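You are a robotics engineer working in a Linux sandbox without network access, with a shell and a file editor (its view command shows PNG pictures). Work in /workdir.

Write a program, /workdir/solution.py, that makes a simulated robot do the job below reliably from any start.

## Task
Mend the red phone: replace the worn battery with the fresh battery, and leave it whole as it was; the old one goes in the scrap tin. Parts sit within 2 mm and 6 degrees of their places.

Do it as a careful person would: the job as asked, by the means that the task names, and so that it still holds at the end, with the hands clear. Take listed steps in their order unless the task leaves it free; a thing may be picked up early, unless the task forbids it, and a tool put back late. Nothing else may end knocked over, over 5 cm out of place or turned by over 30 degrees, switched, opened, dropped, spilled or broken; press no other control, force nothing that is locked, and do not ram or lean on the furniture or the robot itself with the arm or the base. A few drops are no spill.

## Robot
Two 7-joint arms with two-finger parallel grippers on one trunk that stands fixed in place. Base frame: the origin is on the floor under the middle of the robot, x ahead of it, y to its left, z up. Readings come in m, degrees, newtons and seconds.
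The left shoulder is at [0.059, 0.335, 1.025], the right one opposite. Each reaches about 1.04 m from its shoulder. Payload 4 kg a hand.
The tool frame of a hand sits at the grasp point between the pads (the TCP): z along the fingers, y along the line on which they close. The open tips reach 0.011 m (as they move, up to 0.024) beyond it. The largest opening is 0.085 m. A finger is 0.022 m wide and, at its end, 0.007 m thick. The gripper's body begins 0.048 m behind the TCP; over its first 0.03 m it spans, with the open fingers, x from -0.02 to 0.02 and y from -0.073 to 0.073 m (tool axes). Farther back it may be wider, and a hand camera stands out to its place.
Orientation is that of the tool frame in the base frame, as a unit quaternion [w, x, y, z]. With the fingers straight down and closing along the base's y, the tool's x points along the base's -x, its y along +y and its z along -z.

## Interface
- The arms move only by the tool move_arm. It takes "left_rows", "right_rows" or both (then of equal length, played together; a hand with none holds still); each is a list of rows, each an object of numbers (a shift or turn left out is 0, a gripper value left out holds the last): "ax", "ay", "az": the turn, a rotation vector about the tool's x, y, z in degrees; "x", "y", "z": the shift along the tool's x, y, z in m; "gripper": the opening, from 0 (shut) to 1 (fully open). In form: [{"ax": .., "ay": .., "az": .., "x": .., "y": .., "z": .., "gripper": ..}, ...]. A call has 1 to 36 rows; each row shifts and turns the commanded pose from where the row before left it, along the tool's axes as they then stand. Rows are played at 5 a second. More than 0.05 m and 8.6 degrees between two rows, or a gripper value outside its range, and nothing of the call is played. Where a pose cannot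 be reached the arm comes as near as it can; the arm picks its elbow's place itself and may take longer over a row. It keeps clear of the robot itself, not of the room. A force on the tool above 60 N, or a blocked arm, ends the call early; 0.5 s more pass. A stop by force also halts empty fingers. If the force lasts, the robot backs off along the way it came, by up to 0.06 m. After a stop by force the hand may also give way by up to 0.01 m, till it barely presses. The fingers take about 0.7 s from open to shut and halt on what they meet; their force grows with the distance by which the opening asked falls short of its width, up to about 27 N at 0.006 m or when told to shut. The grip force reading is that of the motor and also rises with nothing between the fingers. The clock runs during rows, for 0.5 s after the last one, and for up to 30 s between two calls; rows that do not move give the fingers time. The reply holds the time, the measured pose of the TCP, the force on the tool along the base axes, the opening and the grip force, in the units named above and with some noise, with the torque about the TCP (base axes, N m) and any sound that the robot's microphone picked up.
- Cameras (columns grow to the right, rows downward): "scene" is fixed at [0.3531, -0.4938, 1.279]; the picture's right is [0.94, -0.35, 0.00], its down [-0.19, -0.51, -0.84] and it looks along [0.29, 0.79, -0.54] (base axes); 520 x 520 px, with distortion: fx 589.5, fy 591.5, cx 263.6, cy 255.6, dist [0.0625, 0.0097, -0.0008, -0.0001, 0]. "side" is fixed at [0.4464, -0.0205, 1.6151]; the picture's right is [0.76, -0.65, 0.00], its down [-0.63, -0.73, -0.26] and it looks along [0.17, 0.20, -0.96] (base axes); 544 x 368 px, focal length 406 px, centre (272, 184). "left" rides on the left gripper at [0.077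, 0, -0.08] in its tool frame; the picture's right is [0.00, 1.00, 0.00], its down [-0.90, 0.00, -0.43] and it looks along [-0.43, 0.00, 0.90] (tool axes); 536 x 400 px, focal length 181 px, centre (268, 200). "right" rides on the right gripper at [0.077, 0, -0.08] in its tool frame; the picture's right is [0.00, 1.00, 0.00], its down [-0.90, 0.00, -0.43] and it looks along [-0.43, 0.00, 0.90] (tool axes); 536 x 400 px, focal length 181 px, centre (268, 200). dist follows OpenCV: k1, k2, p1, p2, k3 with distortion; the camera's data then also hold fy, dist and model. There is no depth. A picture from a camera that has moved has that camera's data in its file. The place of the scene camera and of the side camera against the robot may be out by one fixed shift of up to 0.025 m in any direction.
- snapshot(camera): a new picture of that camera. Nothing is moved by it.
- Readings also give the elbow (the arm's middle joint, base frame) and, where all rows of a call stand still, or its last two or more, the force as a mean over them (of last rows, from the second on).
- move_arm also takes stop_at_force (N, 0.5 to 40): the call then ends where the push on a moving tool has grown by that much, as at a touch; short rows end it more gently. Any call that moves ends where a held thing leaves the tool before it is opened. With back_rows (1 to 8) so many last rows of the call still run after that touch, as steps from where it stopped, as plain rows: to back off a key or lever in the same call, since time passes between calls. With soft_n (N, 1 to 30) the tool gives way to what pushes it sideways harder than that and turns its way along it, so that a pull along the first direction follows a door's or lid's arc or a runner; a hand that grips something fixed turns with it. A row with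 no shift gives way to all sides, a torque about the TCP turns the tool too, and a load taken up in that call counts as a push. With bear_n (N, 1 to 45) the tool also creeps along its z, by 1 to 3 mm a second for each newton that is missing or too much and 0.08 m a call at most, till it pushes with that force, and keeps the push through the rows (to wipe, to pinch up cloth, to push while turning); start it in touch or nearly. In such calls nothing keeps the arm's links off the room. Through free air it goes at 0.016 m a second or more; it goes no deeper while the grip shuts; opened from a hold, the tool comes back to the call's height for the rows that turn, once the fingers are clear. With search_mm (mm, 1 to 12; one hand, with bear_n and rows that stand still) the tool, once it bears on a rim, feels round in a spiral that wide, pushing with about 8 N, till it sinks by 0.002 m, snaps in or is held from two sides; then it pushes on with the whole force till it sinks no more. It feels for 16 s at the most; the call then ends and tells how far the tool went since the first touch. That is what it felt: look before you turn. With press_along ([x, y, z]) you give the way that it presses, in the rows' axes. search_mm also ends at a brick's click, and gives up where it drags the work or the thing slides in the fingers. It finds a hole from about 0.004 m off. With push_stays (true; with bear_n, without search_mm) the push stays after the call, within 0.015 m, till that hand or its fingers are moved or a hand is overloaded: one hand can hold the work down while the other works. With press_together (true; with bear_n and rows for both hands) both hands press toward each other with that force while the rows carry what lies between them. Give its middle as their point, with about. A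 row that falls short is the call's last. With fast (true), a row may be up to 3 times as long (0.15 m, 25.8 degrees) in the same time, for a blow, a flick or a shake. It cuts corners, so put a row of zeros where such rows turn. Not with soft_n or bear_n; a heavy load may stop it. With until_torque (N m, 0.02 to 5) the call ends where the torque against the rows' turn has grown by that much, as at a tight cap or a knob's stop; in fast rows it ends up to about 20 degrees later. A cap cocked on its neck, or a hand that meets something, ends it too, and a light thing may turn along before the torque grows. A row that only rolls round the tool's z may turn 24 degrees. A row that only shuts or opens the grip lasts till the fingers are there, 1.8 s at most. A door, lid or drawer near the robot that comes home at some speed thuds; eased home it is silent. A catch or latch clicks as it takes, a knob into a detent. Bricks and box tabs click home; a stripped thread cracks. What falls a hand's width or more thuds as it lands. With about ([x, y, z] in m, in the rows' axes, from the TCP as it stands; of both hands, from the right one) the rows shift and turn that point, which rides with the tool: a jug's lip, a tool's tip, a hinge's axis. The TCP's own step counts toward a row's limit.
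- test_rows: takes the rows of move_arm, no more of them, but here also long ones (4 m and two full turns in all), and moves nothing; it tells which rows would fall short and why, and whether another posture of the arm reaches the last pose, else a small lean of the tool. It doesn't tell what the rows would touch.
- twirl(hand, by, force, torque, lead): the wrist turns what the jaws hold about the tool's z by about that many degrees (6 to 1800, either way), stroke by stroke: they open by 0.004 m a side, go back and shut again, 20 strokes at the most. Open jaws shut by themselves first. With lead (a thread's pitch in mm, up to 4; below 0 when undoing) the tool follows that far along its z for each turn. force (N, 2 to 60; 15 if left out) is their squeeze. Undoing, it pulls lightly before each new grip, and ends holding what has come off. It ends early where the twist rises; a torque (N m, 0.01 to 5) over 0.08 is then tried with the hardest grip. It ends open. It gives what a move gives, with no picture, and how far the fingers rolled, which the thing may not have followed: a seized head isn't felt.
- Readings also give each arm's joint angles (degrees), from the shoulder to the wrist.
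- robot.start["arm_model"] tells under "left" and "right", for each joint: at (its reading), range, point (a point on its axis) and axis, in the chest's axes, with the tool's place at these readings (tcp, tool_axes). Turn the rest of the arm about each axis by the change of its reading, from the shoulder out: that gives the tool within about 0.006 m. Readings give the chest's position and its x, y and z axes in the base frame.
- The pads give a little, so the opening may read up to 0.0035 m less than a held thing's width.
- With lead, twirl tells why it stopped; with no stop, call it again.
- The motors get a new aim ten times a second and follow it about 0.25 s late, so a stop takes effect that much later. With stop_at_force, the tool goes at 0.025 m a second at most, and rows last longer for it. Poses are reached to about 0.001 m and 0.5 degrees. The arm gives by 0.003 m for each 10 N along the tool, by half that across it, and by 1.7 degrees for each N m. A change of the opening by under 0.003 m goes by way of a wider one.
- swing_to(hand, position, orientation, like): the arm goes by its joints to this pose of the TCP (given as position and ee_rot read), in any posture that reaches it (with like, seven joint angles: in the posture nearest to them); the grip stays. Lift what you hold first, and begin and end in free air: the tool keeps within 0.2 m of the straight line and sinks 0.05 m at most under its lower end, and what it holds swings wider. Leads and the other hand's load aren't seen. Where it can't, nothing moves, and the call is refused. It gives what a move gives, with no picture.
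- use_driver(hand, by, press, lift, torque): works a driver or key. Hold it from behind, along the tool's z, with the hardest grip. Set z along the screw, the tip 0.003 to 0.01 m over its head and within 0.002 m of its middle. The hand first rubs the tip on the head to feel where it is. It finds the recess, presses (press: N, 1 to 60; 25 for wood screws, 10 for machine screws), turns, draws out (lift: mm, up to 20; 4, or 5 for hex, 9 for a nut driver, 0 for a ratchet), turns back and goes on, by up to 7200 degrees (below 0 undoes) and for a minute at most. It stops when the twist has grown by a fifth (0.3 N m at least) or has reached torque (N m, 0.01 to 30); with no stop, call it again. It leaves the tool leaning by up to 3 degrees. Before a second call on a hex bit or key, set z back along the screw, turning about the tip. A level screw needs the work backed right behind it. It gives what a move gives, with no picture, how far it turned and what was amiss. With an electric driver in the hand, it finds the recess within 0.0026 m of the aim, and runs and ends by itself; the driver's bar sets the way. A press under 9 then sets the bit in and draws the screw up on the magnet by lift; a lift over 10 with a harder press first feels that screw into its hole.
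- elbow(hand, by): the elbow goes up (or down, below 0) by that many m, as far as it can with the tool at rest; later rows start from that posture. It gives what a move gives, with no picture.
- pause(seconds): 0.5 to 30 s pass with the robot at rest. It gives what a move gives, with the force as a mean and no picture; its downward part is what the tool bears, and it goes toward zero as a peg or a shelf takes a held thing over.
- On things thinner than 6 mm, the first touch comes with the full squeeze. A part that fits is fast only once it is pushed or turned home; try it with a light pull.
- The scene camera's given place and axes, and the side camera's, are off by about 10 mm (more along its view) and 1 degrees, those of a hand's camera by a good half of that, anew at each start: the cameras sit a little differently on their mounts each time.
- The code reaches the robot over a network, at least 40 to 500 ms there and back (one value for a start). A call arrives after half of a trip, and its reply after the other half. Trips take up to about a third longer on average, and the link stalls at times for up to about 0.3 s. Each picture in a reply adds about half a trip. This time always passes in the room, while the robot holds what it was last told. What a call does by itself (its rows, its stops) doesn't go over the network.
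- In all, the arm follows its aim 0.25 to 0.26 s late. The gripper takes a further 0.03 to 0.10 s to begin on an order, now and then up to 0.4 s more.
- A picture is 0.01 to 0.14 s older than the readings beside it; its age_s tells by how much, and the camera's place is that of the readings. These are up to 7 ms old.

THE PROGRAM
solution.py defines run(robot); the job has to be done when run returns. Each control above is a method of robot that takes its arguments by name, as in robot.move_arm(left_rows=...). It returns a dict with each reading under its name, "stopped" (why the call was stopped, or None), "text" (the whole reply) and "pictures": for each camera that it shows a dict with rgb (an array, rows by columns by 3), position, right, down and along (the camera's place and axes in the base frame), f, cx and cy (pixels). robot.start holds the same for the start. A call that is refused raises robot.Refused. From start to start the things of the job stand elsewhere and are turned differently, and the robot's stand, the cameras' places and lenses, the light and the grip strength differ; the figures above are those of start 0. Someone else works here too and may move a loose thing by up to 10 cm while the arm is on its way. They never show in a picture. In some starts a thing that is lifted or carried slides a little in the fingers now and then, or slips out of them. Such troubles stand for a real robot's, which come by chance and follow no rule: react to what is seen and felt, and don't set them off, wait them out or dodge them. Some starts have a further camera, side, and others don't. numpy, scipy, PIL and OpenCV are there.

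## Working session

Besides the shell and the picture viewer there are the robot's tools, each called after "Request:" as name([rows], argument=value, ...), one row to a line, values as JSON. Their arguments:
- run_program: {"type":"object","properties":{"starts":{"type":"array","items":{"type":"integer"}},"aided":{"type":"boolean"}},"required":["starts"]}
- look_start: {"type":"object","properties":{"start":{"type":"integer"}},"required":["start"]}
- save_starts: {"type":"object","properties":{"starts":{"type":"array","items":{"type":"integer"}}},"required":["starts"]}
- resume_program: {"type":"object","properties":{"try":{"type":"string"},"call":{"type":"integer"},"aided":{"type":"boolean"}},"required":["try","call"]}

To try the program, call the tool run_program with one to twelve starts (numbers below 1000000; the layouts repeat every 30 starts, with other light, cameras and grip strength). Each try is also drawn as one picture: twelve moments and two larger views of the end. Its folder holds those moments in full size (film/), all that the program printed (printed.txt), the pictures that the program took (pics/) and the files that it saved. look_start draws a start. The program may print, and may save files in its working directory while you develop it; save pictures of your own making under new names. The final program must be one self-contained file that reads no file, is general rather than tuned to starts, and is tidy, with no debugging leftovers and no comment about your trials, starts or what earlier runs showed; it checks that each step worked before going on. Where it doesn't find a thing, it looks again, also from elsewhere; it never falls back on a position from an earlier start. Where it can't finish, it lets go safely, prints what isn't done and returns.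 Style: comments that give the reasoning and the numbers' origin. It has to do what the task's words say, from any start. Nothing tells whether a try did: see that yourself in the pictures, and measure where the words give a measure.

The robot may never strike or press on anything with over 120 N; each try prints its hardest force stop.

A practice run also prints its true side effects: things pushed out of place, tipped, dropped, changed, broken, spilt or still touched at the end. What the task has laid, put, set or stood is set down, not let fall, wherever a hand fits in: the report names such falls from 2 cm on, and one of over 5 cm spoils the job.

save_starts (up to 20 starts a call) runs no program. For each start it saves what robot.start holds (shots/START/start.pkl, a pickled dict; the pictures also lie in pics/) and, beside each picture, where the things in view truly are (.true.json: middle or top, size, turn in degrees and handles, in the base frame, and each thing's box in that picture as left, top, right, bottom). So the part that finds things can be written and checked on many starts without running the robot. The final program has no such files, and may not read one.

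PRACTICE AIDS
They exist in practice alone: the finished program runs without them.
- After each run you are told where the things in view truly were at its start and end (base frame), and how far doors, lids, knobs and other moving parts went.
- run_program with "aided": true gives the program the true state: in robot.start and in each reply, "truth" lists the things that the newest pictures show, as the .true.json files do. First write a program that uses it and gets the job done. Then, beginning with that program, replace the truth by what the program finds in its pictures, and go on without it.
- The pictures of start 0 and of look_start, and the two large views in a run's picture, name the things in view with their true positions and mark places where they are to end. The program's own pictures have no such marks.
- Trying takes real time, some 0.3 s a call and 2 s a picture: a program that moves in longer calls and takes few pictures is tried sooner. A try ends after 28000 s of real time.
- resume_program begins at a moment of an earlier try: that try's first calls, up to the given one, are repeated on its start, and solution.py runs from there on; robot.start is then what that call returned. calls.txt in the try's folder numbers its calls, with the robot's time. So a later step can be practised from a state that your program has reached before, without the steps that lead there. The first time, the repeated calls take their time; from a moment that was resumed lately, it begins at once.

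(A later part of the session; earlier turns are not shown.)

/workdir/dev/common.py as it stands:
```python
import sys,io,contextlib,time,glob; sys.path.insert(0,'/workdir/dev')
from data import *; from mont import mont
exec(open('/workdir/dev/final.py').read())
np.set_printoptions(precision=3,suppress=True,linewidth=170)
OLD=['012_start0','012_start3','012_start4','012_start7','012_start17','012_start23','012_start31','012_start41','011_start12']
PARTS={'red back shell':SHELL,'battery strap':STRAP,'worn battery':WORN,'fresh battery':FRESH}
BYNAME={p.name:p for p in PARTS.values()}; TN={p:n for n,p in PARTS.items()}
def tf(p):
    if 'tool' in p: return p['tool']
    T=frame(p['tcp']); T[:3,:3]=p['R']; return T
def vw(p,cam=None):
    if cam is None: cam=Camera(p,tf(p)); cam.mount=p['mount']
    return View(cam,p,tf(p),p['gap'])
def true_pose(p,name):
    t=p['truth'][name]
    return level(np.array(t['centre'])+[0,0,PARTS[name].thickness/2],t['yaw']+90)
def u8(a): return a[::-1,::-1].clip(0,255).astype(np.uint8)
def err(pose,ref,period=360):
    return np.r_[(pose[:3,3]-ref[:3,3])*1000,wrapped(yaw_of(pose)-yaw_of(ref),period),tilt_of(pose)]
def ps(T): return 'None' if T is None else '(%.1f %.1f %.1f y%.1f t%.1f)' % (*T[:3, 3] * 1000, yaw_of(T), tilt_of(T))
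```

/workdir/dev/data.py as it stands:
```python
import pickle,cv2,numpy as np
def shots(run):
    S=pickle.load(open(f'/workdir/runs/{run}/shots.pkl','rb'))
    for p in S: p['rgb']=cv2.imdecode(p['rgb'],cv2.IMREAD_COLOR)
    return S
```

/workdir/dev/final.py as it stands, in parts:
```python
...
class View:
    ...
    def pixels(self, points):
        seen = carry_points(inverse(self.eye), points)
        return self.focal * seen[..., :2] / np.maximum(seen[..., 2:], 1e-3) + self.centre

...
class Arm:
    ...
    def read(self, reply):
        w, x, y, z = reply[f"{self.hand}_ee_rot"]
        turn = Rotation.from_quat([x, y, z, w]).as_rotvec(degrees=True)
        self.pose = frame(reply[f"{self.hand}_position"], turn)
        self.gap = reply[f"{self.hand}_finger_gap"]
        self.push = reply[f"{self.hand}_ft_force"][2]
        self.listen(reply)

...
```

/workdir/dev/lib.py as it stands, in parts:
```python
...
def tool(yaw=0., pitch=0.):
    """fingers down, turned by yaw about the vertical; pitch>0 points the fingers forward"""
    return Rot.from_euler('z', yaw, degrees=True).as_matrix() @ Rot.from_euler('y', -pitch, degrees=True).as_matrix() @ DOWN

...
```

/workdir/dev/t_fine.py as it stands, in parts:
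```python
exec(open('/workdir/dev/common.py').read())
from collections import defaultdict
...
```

Request:
run_program(starts=[0,1,2,3,14,21,24,28], aided=true)

```text
start 0: the program ran to its end; ended at 590 s after 286 calls; force stops 0; side effects: none; picture: runs/022_start0/film.png
truly, at the start (base frame, m): red phone body middle [0.678, 0.05, 0.765], turned -90.0 degrees; fresh battery middle [0.614, -0.041, 0.754], turned -96.0 degrees; red back shell middle [0.678, 0.05, 0.768], turned -90.0 degrees; tin top [0.594, 0.21, 0.744], turned -79.0 degrees; scrap tin middle [0.594, 0.21, 0.755], turned -79.0 degrees; door lever middle [0.339, 0.522, 1.021], turned to -0.0 degrees (shut 0.0, open 40.0); new screen middle [0.585, -0.164, 0.753], turned -90.0 degrees; battery mat middle [0.614, -0.041, 0.746], turned -96.0 degrees; blue phone middle [0.585, -0.256, 0.756], turned -90.0 degrees; press parts mat middle [0.662, -0.21, 0.746], turned -90.0 degrees; pressure plate middle [0.739, -0.164, 0.756], turned -90.0 degrees; red phone leaflet middle [0.866, 0.135, 0.885], turned -92.0 degrees; yellow rubber pad middle [0.739, -0.256, 0.754], turned -90.0 degrees
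truly, at the end (base frame, m): red phone body middle [0.678, 0.05, 0.765], turned -90.0 degrees; fresh battery middle [0.671, 0.05, 0.766], turned -90.0 degrees; red back shell middle [0.678, 0.05, 0.768], turned -90.0 degrees; worn battery middle [0.603, 0.197, 0.746], turned -89.0 degrees; tin top [0.594, 0.211, 0.744], turned -78.0 degrees; scrap tin middle [0.594, 0.211, 0.755], turned -78.0 degrees; battery mat middle [0.614, -0.041, 0.746], turned -96.0 degrees; red phone leaflet middle [0.866, 0.135, 0.885], turned -92.0 degrees; new screen middle [0.585, -0.164, 0.753], turned -90.0 degrees; blue phone middle [0.585, -0.256, 0.756], turned -90.0 degrees; pressure plate middle [0.739, -0.164, 0.756], turned -90.0 degrees; press parts mat middle [0.662, -0.21, 0.746], turned -90.0 degrees; yellow rubber pad middle [0.739, -0.256, 0.754], turned -90.0 degrees
truly, parts that move: door lever turns from 0 (shut) to 40 (open) degrees: -0 at the start, -0 to -0 on the way, -0 at the end
The phone is mended.

start 1: the program ran to its end; ended at 485 s after 241 calls; force stops 0; side effects: none; picture: runs/022_start1/film.png
truly, at the start (base frame, m): red phone body middle [0.678, 0.15, 0.765], turned -90.0 degrees; fresh battery middle [0.724, 0.05, 0.754], turned -88.0 degrees; red back shell middle [0.678, 0.15, 0.768], turned -90.0 degrees; tin top [0.61, 0.263, 0.744], turned -77.0 degrees; blue phone middle [0.585, -0.156, 0.756], turned -90.0 degrees; new screen middle [0.585, -0.064, 0.753], turned -90.0 degrees; scrap tin middle [0.61, 0.263, 0.755], turned -77.0 degrees; door lever middle [0.339, 0.622, 1.021], turned to -0.0 degrees (shut 0.0, open 40.0); press parts mat middle [0.662, -0.11, 0.746], turned -90.0 degrees; yellow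 rubber pad middle [0.739, -0.156, 0.754], turned -90.0 degrees; pressure plate middle [0.739, -0.064, 0.756], turned -90.0 degrees; red phone leaflet middle [0.878, 0.317, 0.885], turned -91.0 degrees; battery mat middle [0.724, 0.05, 0.746], turned -88.0 degrees; screen press leaflet middle [0.882, -0.295, 0.885], turned -90.0 degrees
truly, at the end (base frame, m): red phone body middle [0.678, 0.15, 0.765], turned -90.0 degrees; fresh battery middle [0.671, 0.15, 0.766], turned -90.0 degrees; red back shell middle [0.678, 0.15, 0.768], turned -90.0 degrees; worn battery middle [0.609, 0.263, 0.746], turned -90.0 degrees; tin top [0.61, 0.263, 0.744], turned -77.0 degrees; scrap tin middle [0.61, 0.263, 0.755], turned -77.0 degrees; battery mat middle [0.724, 0.05, 0.746], turned -88.0 degrees; new screen middle [0.585, -0.064, 0.753], turned -90.0 degrees; red phone leaflet middle [0.878, 0.317, 0.885], turned -91.0 degrees; pressure plate middle [0.739, -0.064, 0.756], turned -90.0 degrees; press parts mat middle [0.662, -0.11, 0.746], turned -90.0 degrees; blue phone middle [0.585, -0.156, 0.756], turned -90.0 degrees; washer mat middle [0.673, -0.473, 0.746], turned -90.0 degrees; yellow rubber pad middle [0.739, -0.156, 0.754], turned -90.0 degrees
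truly, parts that move: door lever turns from 0 (shut) to 40 (open) degrees: -0 at the start, -0 to -0 on the way, -0 at the end
The phone is mended.

start 2: the program ran to its end; ended at 700 s after 318 calls; force stops 0; side effects: none; picture: runs/022_start2/film.png
truly, at the start (base frame, m): red phone body middle [0.678, 0.1, 0.765], turned -90.0 degrees; fresh battery middle [0.636, -0.009, 0.754], turned -83.0 degrees; red back shell middle [0.678, 0.1, 0.768], turned -90.0 degrees; tin top [0.682, 0.232, 0.744], turned -102.0 degrees; door lever middle [0.339, 0.572, 1.021], turned to -0.0 degrees (shut 0.0, open 40.0); new screen middle [0.585, -0.114, 0.753], turned -90.0 degrees; blue phone middle [0.585, -0.206, 0.756], turned -90.0 degrees; scrap tin middle [0.682, 0.232, 0.755], turned -102.0 degrees; press parts mat middle [0.662, -0.16, 0.746], turned -90.0 degrees; battery mat middle [0.636, -0.009, 0.746], turned -83.0 degrees; red phone leaflet middle [0.866, 0.255, 0.885], turned -92.0 degrees; pressure plate middle [0.739, -0.114, 0.756], turned -90.0 degrees; yellow rubber pad middle [0.739, -0.206, 0.754], turned -90.0 degrees
truly, at the end (base frame, m): red phone body middle [0.678, 0.1, 0.765], turned -90.0 degrees; fresh battery middle [0.671, 0.1, 0.766], turned -90.0 degrees; battery strap middle [0.661, 0.134, 0.758], turned -96.0 degrees; red back shell middle [0.53, 0.099, 0.744], turned 0.0 degrees; worn battery middle [0.68, 0.228, 0.746], turned -90.0 degrees; tin top [0.682, 0.232, 0.744], turned -102.0 degrees; scrap tin middle [0.682, 0.232, 0.755], turned -102.0 degrees; battery mat middle [0.636, -0.009, 0.746], turned -83.0 degrees; new screen middle [0.585, -0.114, 0.753], turned -90.0 degrees; red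 phone leaflet middle [0.866, 0.255, 0.885], turned -92.0 degrees; blue phone middle [0.585, -0.206, 0.756], turned -90.0 degrees; pressure plate middle [0.739, -0.114, 0.756], turned -90.0 degrees; press parts mat middle [0.662, -0.16, 0.746], turned -90.0 degrees; yellow rubber pad middle [0.739, -0.206, 0.754], turned -90.0 degrees
truly, parts that move: door lever turns from 0 (shut) to 40 (open) degrees: -0 at the start, -0 to -0 on the way, -0 at the end
Stopped: the strap is not to be seen. Not done: put on the strap; put on the back shell.

start 3: the program ran to its end; ended at 818 s after 452 calls; force stops 0; side effects: none; picture: runs/022_start3/film.png
truly, at the start (base frame, m): red phone body middle [0.678, 0.2, 0.765], turned -90.0 degrees; fresh battery middle [0.706, 0.106, 0.754], turned -102.0 degrees; red back shell middle [0.678, 0.2, 0.768], turned -90.0 degrees; tin top [0.63, 0.363, 0.744], turned -95.0 degrees; scrap tin middle [0.63, 0.363, 0.755], turned -95.0 degrees; door lever middle [0.339, 0.672, 1.021], turned to -0.0 degrees (shut 0.0, open 40.0); red phone leaflet middle [0.861, 0.304, 0.885], turned -92.0 degrees; new screen middle [0.585, -0.014, 0.753], turned -90.0 degrees; blue phone middle [0.585, -0.106, 0.756], turned -90.0 degrees; press parts mat middle [0.662, -0.06, 0.746], turned -90.0 degrees; battery mat middle [0.706, 0.106, 0.746], turned -102.0 degrees
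truly, at the end (base frame, m): red phone body middle [0.678, 0.2, 0.765], turned -90.0 degrees; fresh battery middle [0.671, 0.2, 0.766], turned -90.0 degrees; red back shell middle [0.678, 0.2, 0.768], turned -90.0 degrees; worn battery middle [0.629, 0.361, 0.746], turned -82.0 degrees; tin top [0.63, 0.363, 0.744], turned -95.0 degrees; scrap tin middle [0.63, 0.363, 0.755], turned -95.0 degrees; battery mat middle [0.706, 0.106, 0.746], turned -102.0 degrees; red phone leaflet middle [0.861, 0.304, 0.885], turned -92.0 degrees; new screen middle [0.585, -0.014, 0.753], turned -90.0 degrees; pressure plate middle [0.739, -0.014, 0.756], turned -90.0 degrees; press parts mat middle [0.662, -0.06, 0.746], turned -90.0 degrees; blue phone middle [0.585, -0.106, 0.756], turned -90.0 degrees; washer mat middle [0.673, -0.423, 0.746], turned -90.0 degrees; yellow rubber pad middle [0.739, -0.106, 0.754], turned -90.0 degrees
truly, parts that move: door lever turns from 0 (shut) to 40 (open) degrees: -0 at the start, -0 to -0 on the way, -0 at the end
The phone is mended.

start 14: the program ran to its end; ended at 475 s after 169 calls; force stops 0; side effects: none; picture: runs/022_start14/film.png
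truly, at the start (base frame, m): red phone body middle [0.678, 0.15, 0.765], turned -90.0 degrees; fresh battery middle [0.665, 0.042, 0.754], turned -88.0 degrees; red back shell middle [0.678, 0.15, 0.768], turned -90.0 degrees; tin top [0.615, 0.275, 0.744], turned -94.0 degrees; scrap tin middle [0.615, 0.275, 0.755], turned -94.0 degrees; new screen middle [0.585, -0.064, 0.753], turned -90.0 degrees; door lever middle [0.339, 0.622, 1.021], turned to -0.0 degrees (shut 0.0, open 40.0); blue phone middle [0.585, -0.156, 0.756], turned -90.0 degrees; press parts mat middle [0.662, -0.11, 0.746], turned -90.0 degrees; battery mat middle [0.665, 0.042, 0.746], turned -88.0 degrees; red phone leaflet middle [0.861, 0.235, 0.885], turned -87.0 degrees
truly, at the end (base frame, m): red phone body middle [0.678, 0.15, 0.765], turned -90.0 degrees; fresh battery middle [0.665, 0.042, 0.754], turned -88.0 degrees; battery strap middle [0.585, 0.068, 0.743], turned -27.0 degrees; red back shell middle [0.53, 0.144, 0.744], turned 0.0 degrees; worn battery middle [0.664, 0.209, 0.759], turned 88.0 degrees; tin top [0.615, 0.276, 0.744], turned -94.0 degrees; scrap tin middle [0.615, 0.276, 0.755], turned -94.0 degrees; battery mat middle [0.665, 0.042, 0.746], turned -88.0 degrees; red phone leaflet middle [0.861, 0.235, 0.885], turned -87.0 degrees; new screen middle [0.585, -0.064, 0.753], turned -90.0 degrees; pressure plate middle [0.739, -0.064, 0.756], turned -90.0 degrees; press parts mat middle [0.662, -0.11, 0.746], turned -90.0 degrees; blue phone middle [0.585, -0.156, 0.756], turned -90.0 degrees; washer mat middle [0.673, -0.473, 0.746], turned -90.0 degrees; yellow rubber pad middle [0.739, -0.156, 0.754], turned -90.0 degrees
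truly, parts that move: door lever turns from 0 (shut) to 40 (open) degrees: -0 at the start, -0 to -0 on the way, -0 at the end
Stopped: the worn battery is not to be seen. Not done: put the worn battery in the scrap tin; put in the fresh battery; put on the strap; put on the back shell.

start 21: the program ran to its end; ended at 587 s after 315 calls; force stops 0; side effects: none; picture: runs/022_start21/film.png
truly, at the start (base frame, m): red phone body middle [0.678, 0.1, 0.765], turned -90.0 degrees; fresh battery middle [0.647, -0.01, 0.754], turned -93.0 degrees; red back shell middle [0.678, 0.1, 0.768], turned -90.0 degrees; tin top [0.654, 0.247, 0.744], turned -87.0 degrees; scrap tin middle [0.654, 0.247, 0.755], turned -87.0 degrees; new screen middle [0.585, -0.114, 0.753], turned -90.0 degrees; blue phone middle [0.585, -0.206, 0.756], turned -90.0 degrees; door lever middle [0.339, 0.572, 1.021], turned to -0.0 degrees (shut 0.0, open 40.0); red phone leaflet middle [0.868, 0.188, 0.885], turned -88.0 degrees; press parts mat middle [0.662, -0.16, 0.746], turned -90.0 degrees; battery mat middle [0.647, -0.01, 0.746], turned -93.0 degrees; pressure plate middle [0.739, -0.114, 0.756], turned -90.0 degrees; yellow rubber pad middle [0.739, -0.206, 0.754], turned -90.0 degrees
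truly, at the end (base frame, m): red phone body middle [0.678, 0.1, 0.765], turned -90.0 degrees; fresh battery middle [0.671, 0.1, 0.766], turned -90.0 degrees; red back shell middle [0.678, 0.1, 0.768], turned -90.0 degrees; worn battery middle [0.652, 0.246, 0.746], turned -90.0 degrees; tin top [0.654, 0.247, 0.744], turned -87.0 degrees; scrap tin middle [0.654, 0.247, 0.755], turned -87.0 degrees; battery mat middle [0.647, -0.01, 0.746], turned -93.0 degrees; red phone leaflet middle [0.868, 0.188, 0.885], turned -88.0 degrees; new screen middle [0.585, -0.114, 0.753], turned -90.0 degrees; blue phone middle [0.585, -0.206, 0.756], turned -90.0 degrees; pressure plate middle [0.739, -0.114, 0.756], turned -90.0 degrees; press parts mat middle [0.662, -0.16, 0.746], turned -90.0 degrees; yellow rubber pad middle [0.739, -0.206, 0.754], turned -90.0 degrees
truly, parts that move: door lever turns from 0 (shut) to 40 (open) degrees: -0 at the start, -0 to -0 on the way, -0 at the end
The phone is mended.

start 24: the program ran to its end; ended at 624 s after 349 calls; force stops 0; side effects: none; picture: runs/022_start24/film.png
truly, at the start (base frame, m): red phone body middle [0.678, 0.1, 0.765], turned -90.0 degrees; fresh battery middle [0.623, 0.002, 0.754], turned -75.0 degrees; red back shell middle [0.678, 0.1, 0.768], turned -90.0 degrees; tin top [0.661, 0.266, 0.744], turned -120.0 degrees; blue phone middle [0.585, -0.206, 0.756], turned -90.0 degrees; new screen middle [0.585, -0.114, 0.753], turned -90.0 degrees; door lever middle [0.339, 0.572, 1.021], turned to -0.0 degrees (shut 0.0, open 40.0); press parts mat middle [0.662, -0.16, 0.746], turned -90.0 degrees; battery mat middle [0.623, 0.002, 0.746], turned -75.0 degrees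; scrap tin middle [0.661, 0.266, 0.755], turned -120.0 degrees; pressure plate middle [0.739, -0.114, 0.756], turned -90.0 degrees; yellow rubber pad middle [0.739, -0.206, 0.754], turned -90.0 degrees; screen press leaflet middle [0.882, -0.345, 0.885], turned -90.0 degrees; red phone leaflet middle [0.87, 0.183, 0.885], turned -91.0 degrees
truly, at the end (base frame, m): red phone body middle [0.678, 0.1, 0.765], turned -90.0 degrees; fresh battery middle [0.671, 0.1, 0.766], turned -90.0 degrees; red back shell middle [0.678, 0.1, 0.768], turned -90.0 degrees; worn battery middle [0.661, 0.264, 0.746], turned -90.0 degrees; tin top [0.661, 0.266, 0.744], turned -120.0 degrees; scrap tin middle [0.661, 0.266, 0.755], turned -120.0 degrees; battery mat middle [0.623, 0.002, 0.746], turned -75.0 degrees; red phone leaflet middle [0.87, 0.183, 0.885], turned -91.0 degrees; new screen middle [0.585, -0.114, 0.753], turned -90.0 degrees; blue phone middle [0.585, -0.206, 0.756], turned -90.0 degrees; pressure plate middle [0.739, -0.114, 0.756], turned -90.0 degrees; press parts mat middle [0.662, -0.16, 0.746], turned -90.0 degrees; yellow rubber pad middle [0.739, -0.206, 0.754], turned -90.0 degrees
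truly, parts that move: door lever turns from 0 (shut) to 40 (open) degrees: -0 at the start, -0 to -0 on the way, -0 at the end
The phone is mended.

start 28: the program ran to its end; ended at 753 s after 275 calls; force stops 0; side effects: none; picture: runs/022_start28/film.png
truly, at the start (base frame, m): red phone body middle [0.728, 0.15, 0.765], turned -90.0 degrees; fresh battery middle [0.717, 0.055, 0.754], turned -104.0 degrees; red back shell middle [0.728, 0.15, 0.768], turned -90.0 degrees; tin top [0.747, 0.298, 0.744], turned -96.0 degrees; blue phone middle [0.635, -0.156, 0.756], turned -90.0 degrees; new screen middle [0.635, -0.064, 0.753], turned -90.0 degrees; press parts mat middle [0.712, -0.11, 0.746], turned -90.0 degrees; scrap tin middle [0.747, 0.298, 0.755], turned -96.0 degrees; battery mat middle [0.717, 0.055, 0.746], turned -104.0 degrees; pressure plate middle [0.789, -0.064, 0.756], turned -90.0 degrees; yellow rubber pad middle [0.789, -0.156, 0.754], turned -90.0 degrees; red phone leaflet middle [0.923, 0.304, 0.885], turned -91.0 degrees
truly, at the end (base frame, m): red phone body middle [0.728, 0.15, 0.765], turned -90.0 degrees; fresh battery middle [0.671, 0.223, 0.748], turned 65.0 degrees; battery strap middle [0.668, 0.237, 0.743], turned 10.0 degrees; red back shell middle [0.582, 0.149, 0.744], turned 0.0 degrees; worn battery middle [0.746, 0.299, 0.746], turned -88.0 degrees; tin top [0.747, 0.298, 0.744], turned -96.0 degrees; scrap tin middle [0.747, 0.298, 0.755], turned -96.0 degrees; battery mat middle [0.717, 0.055, 0.746], turned -104.0 degrees; new screen middle [0.635, -0.064, 0.753], turned -90.0 degrees; red phone leaflet middle [0.923, 0.304, 0.885], turned -91.0 degrees; pressure plate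 middle [0.789, -0.064, 0.756], turned -90.0 degrees; press parts mat middle [0.712, -0.11, 0.746], turned -90.0 degrees; blue phone middle [0.635, -0.156, 0.756], turned -90.0 degrees; yellow rubber pad middle [0.789, -0.156, 0.754], turned -90.0 degrees
Stopped: the fresh battery is not to be seen. Not done: put in the fresh battery; put on the strap; put on the back shell.
```

```bash
cd /workdir/runs; cat > /workdir/dev/ev.sh <<'EOF'
#!/bin/sh
for f in /workdir/runs/$1_start*/log.txt; do echo "=== $f" | sed 's/.*_start/== /; s/.log.txt//'; grep -E "DROP|PRINT|left the tool|leant|reach, " $f | grep -v "slipped from" | sed -E 's/^ *[0-9.]+ //; s/PRINT (To [a-z ]*: )?//; s/ +move_arm ..stopped in row ([0-9]+).*left the tool.*.\] \[(0[^]]*)\] \[.*/ NATURAL row \1 at \2/' | cut -c1-130; done
EOF
chmod +x /workdir/dev/ev.sh; /workdir/dev/ev.sh 022
```

```text
== 0
#91 DROP worn battery at [0.5937, 0.2091, 0.8025] [([0.64, 0.122, 0.747], -83.0, 8)]
#130 NATURAL row 6 at 0.6424, 0.1198, 0.7726
#130 the fingers missed the worn battery.
#146 DROP worn battery at [0.597, 0.2093, 0.8025] [([0.603, 0.197, 0.746], -89.0, 0)]
#231 NATURAL row 7 at 0.5283, 0.0671, 0.8021
#278 The phone is mended.
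== 1
#67 DROP strap at [0.5575, 0.1405, 0.8037] [([0.57, 0.143, 0.743], -87.0, 0)]
#151 DROP strap at [0.6707, 0.1494, 0.8014] [([0.63, 0.144, 0.769], -83.0, 5)]
#233 The phone is mended.
== 14
#64 DROP strap at [0.6158, 0.0957, 0.8021] [([0.651, 0.116, 0.759], -90.0, 38)]
#98 DROP strap at [0.5803, 0.0555, 0.8099] [([0.585, 0.068, 0.743], -27.0, 0)]
#126 DROP worn battery at [0.6369, 0.2255, 0.8023] [([0.664, 0.209, 0.759], 88.0, 127)]
#158 Stopped: the worn battery is not to be seen. Not done: put the worn battery in the scrap tin; put in the fresh battery; put o
== 2
#41 DROP back shell at [0.6204, 0.1005, 0.8015] [([0.678, 0.096, 0.77], -88.0, 6)]
#149 DROP fresh battery at [0.6706, 0.1013, 0.8016] [([0.666, 0.085, 0.77], -89.0, 6)]
#191 DROP strap at [0.6695, 0.099, 0.8003] [([0.66, 0.135, 0.758], -96.0, 36)]
#234 the place for the strap does not feel as it looked.
#307 Stopped: the strap is not to be seen. Not done: put on the strap; put on the back shell.
== 21
#44 NATURAL row 6 at 0.5509, 0.1016, 0.8003
#64 NATURAL row 16 at 0.5374, 0.1645, 0.8024
#132 DROP worn battery at [0.6574, 0.2173, 0.8009] [([0.664, 0.157, 0.748], -90.0, 0)]
#166 DROP worn battery at [0.6324, 0.1065, 0.7991] [([0.641, 0.119, 0.77], -91.0, 7)]
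#182 DROP worn battery at [0.6457, 0.168, 0.807] [([0.645, 0.121, 0.77], -99.0, 7)]
#304 The phone is mended.
== 24
#91       move_arm ['heard: pop', 'stopped in row 9 (left hand): the held thing left the tool; the commanded pose is now the '] [0
#133 DROP fresh battery at [0.6597, 0.0766, 0.8031] [([0.631, 0.031, 0.751], -83.0, 18)]
#158 DROP fresh battery at [0.6108, 0.0756, 0.8096] [([0.631, 0.037, 0.752], -82.0, 9)]
#243 NATURAL row 15 at 0.6256, 0.171, 0.8028
#341 The phone is mended.
== 28
#66 DROP strap at [0.6719, 0.2187, 0.8025] [([0.688, 0.188, 0.757], -92.0, 34)]
#109 the place for the strap does not feel as it looked.
#176 NATURAL row 4 at 0.747, 0.2974, 0.7962
#206 DROP fresh battery at [0.7207, 0.1494, 0.8038] [([0.715, 0.104, 0.758], -89.0, 31)]
#234 DROP fresh battery at [0.655, 0.2304, 0.8064] [([0.671, 0.223, 0.748], 65.0, 180)]
#264 Stopped: the fresh battery is not to be seen. Not done: put in the fresh battery; put on the strap; put on the back shell.
== 3
#43 DROP back shell at [0.5728, 0.1017, 0.7723] [([0.573, 0.102, 0.744], -90.0, 0)]
#59 the fingers missed the back shell.
#160 DROP strap at [0.6711, 0.1995, 0.8006] [([0.685, 0.235, 0.758], -83.0, 36)]
#247 the fingers missed the back shell.
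#264 DROP back shell at [0.6784, 0.2009, 0.8015] [([0.631, 0.16, 0.76], -90.0, 28)]
#289 NATURAL row 5 at 0.5905, 0.1165, 0.8053
#306 DROP back shell at [0.575, 0.1588, 0.8089] [([0.578, 0.16, 0.758], -66.0, 13)]
#345 DROP back shell at [0.648, 0.1998, 0.801] [([0.586, 0.199, 0.762], -89.0, 16)]
#349 the back shell does not show between the fingers.
#352 NATURAL row 18 at 0.5334, 0.1998, 0.7725
#373 DROP back shell at [0.6783, 0.2012, 0.802] [([0.632, 0.153, 0.76], -87.0, 28)]
#432 The phone is mended.
```

```bash
cd /workdir/dev; cat > crop.py <<'EOF'
exec(open('/workdir/dev/common.py').read())
# usage: crop.py half scale cols run:part:n0:n1:step ...
half,sc,cols=int(sys.argv[1]),float(sys.argv[2]),int(sys.argv[3]); ims=[]
for a in sys.argv[4:]:
    run,name,n0,n1,st=a.split(':'); name=[k for k in PARTS if name in k][0]; got=[]
    for p in shots(run):
        t=p['truth'].get(name)
        if int(n0)<=p['n']<=int(n1) and t:
            v=vw(p); c=v.pixels(np.array(t['centre'])).round().astype(int)
            if not (0<c[0]<536 and 0<c[1]<400): continue
            im=np.pad(p['rgb'],((half,half),(half,half),(0,0)))[c[1]:c[1]+2*half,c[0]:c[0]+2*half]
            im=cv2.resize(im,None,fx=sc,fy=sc,interpolation=cv2.INTER_CUBIC); cv2.putText(im,'%s %d t%d %s'%(run[:3]+run[9:],p['n'],t['tilt'],p['tag'].split('/')[-3:][0]),(2,14),0,0.45,(255,255,0),1)
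            got.append(im)
    ims+=got[::int(st)]
while len(ims)%cols: ims.append(0*ims[0])
cv2.imwrite('/tmp/m.png',np.vstack([np.hstack(ims[i:i+cols]) for i in range(0,len(ims),cols)])[...,::-1])
EOF
python3 crop.py 80 2 4 022_start28:fresh:236:262:3 022_start14:worn:128:156:2 ; cd ../runs; sed -n '/#191 DROP/,/#260/p' 022_start2/log.txt | cut -c1-170;  sed -n '/#66 DROP/,/#112/p' 022_start28/log.txt | cut -c1-170
```

```text
 356.4 #191 DROP strap at [0.6695, 0.099, 0.8003] [([0.66, 0.135, 0.758], -96.0, 36)]
 361.0 #192       move_arm [''] [0.6695, 0.099, 0.8003] [0.1, -0.6, -0.8] 0.0452
 361.0 #192 PRINT To put on the strap: the strap slipped from the fingers.
 362.8 #193 set_gap 61.4 at (669.4 99.0 800.3 y0.2 t0.1) tips 781.5 F [0.3, 0.8, 0.6]
 362.8 #193 == put_on strap () elbow max 0.3092
 369.6 #197 measure from (670.0 99.0 784.8 y-0.2 t0.0) -> Nonetrue(660 135 760.8 y-6 t36)
 387.4 #205 measure from (662.1 140.8 753.2 y12.3 t1.1) -> Nonetrue(660 135 760.8 y-6 t36)
 414.3 #213 measure from (659.3 132.8 760.0 y-4.1 t41.3) -> (660.3 136.3 759.2 y-6.2 t35.6)true(660 135 760.8 y-6 t36)
 423.2 #217 locate_tin (680.7 230.8 743.6 y-14.0 t0.0) {'top': [0.682, 0.232, 0.744], 'yaw': -102.0}
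 423.2 #217 spot (576.1 219.9 745.1 y0.0 t0.0)
 434.8 #221       move_arm ['stopped in row 8 '] [0.6612, 0.1434, 0.7847] [0.2, 0.9, 0.4] 0.0261
 434.8 #221 reach_round False span 18 goal (661.0 142.8 781.4 y83.8 t17.6) deeper -3.4 F 0.4
 443.6 #226 reach_round True span 18 goal (661.9 151.4 775.2 y83.8 t17.6) deeper 0.4 F -0.1
 445.8 #227 set_gap 17.6 at (662.2 150.6 775.2 y83.6 t17.2) tips 748.6 F [0.2, -0.7, -0.2]
 450.2 #230 measure_grip (661.0 137.9 798.1 y-6.3 t34.5) true(661 136 801.8 y-6 t36) hand [ 8.2 -0.1 21.3]
 453.0 #232 measure_grip (575.7 221.6 783.1 y-0.0 t0.0) true(576 218 786.8 y0 t2) hand [ 7.  -0.  23.6]
 458.5 #234       move_arm ['stopped in row 10'] [0.5754, 0.2188, 0.7671] [-0.3, -0.6, -0.5] 0.0176
 458.5 #234 height_over -2.6 at (575.3 219.0 742.5 y-0.0 t0.0) F -0.5
 458.5 #234 PRINT To put on the strap: the place for the strap does not feel as it looked.
 467.7 #237       move_arm ['stopped in row 20'] [0.6628, 0.1505, 0.7754] [-0.1, 0.8, 0.0] 0.0176
 469.3 #238 set_gap 26.0 at (662.9 150.6 775.4 y83.7 t17.3) tips 749.1 F [0.5, 0.5, 0.5]
 471.3 #239 == put_on strap () elbow max 0.3092
 483.3 #245 measure from (661.4 136.9 754.9 y-6.5 t0.0) -> Nonetrue(661 134 760.8 y-6 t36)
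 505.3 #253 measure from (669.3 134.8 743.2 y13.7 t3.4) -> Nonetrue(661 134 760.8 y-6 t36)
 525.9 #259 measure from (661.7 133.5 761.9 y174.2 t40.8) -> Nonetrue(661 134 760.8 y-6 t36)
 544.4 #265 measure from (655.0 134.3 746.9 y157.6 t4.1) -> Nonetrue(661 134 760.8 y-6 t36)
 577.4 #275 measure from (662.5 132.9 756.2 y5.4 t7.9) -> Nonetrue(661 134 760.8 y-6 t36)
 598.6 #283 measure from (680.1 132.9 740.9 y28.9 t4.9) -> Nonetrue(661 134 760.8 y-6 t36)
 650.0 #295 measure from (660.5 139.4 763.3 y0.3 t2.4) -> Nonetrue(661 134 760.8 y-6 t36)
 681.9 #305 measure from (661.1 140.8 758.1 y3.1 t2.4) -> Nonetrue(661 134 760.8 y-6 t36)
 685.7 #307 PRINT Stopped: the strap is not to be seen. Not done: put on the strap; put on the back shell.
 699.9 #309 end; elbow max 0.3383 cpu 156
 137.6 #66 DROP strap at [0.6719, 0.2187, 0.8025] [([0.688, 0.188, 0.757], -92.0, 34)]
 142.6 #67       move_arm [''] [0.6719, 0.2187, 0.8025] [-0.1, 0.5, 0.0] 0.0451
 142.6 #67 PRINT To take off the strap: the strap slipped from the fingers.
 144.8 #68 set_gap 61.1 at (671.9 218.7 802.5 y-0.2 t0.3) tips 783.6 F [-0.5, -0.2, -0.3]
 144.8 #68 == lay_aside strap () elbow max 0.5133
 152.4 #72 measure from (672.7 218.9 785.4 y0.3 t0.0) -> Nonetrue(688 188 759.8 y-2 t34)
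 172.1 #80 measure from (692.3 186.7 753.8 y15.6 t5.1) -> Nonetrue(688 188 759.8 y-2 t34)
 186.0 #86 measure from (688.4 194.4 756.0 y1.9 t11.3) -> (688.2 190.1 758.8 y-1.9 t34.7)true(688 188 759.8 y-2 t34)
 193.4 #90 locate_tin (746.6 297.4 743.4 y-6.0 t0.0) {'top': [0.747, 0.298, 0.744], 'yaw': -96.0}
 193.4 #90 spot (670.0 219.6 744.9 y90.3 t0.0)
 206.4 #94       move_arm ['stopped in row 8 '] [0.6887, 0.1975, 0.7841] [0.7, -0.1, 0.9] 0.0259
 206.4 #94 reach_round False span 18 goal (688.1 196.6 780.8 y88.6 t17.7) deeper -3.4 F 0.9
 219.9 #101 reach_round True span 18 goal (688.4 205.3 774.8 y88.6 t17.7) deeper -0.5 F 0.1
 222.2 #102 set_gap 18.1 at (688.5 204.3 775.4 y88.9 t17.8) tips 748.7 F [-1.1, -0.2, 3.0]
 227.0 #105 measure_grip (688.8 190.4 798.7 y-2.0 t34.3) true(689 188 800.8 y-2 t35) hand [ 8.4  0.1 21.2]
 232.1 #107 measure_grip (663.1 220.3 779.5 y91.2 t0.0) true(671 220 783.8 y91 t1) hand [ 3.8 -0.2 28.1]
 237.8 #109       move_arm ['stopped in row 9 '] [0.6743, 0.2184, 0.7699] [0.5, -0.4, 0.6] 0.0181
 237.8 #109 height_over -3.0 at (670.0 219.3 741.9 y90.1 t0.1) F 0.6
 237.8 #109 PRINT To take off the strap: the place for the strap does not feel as it looked.
 249.5 #112       move_arm ['stopped in row 20'] [0.6887, 0.2042, 0.7787] [0.7, 0.8, 1.0] 0.0181
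```

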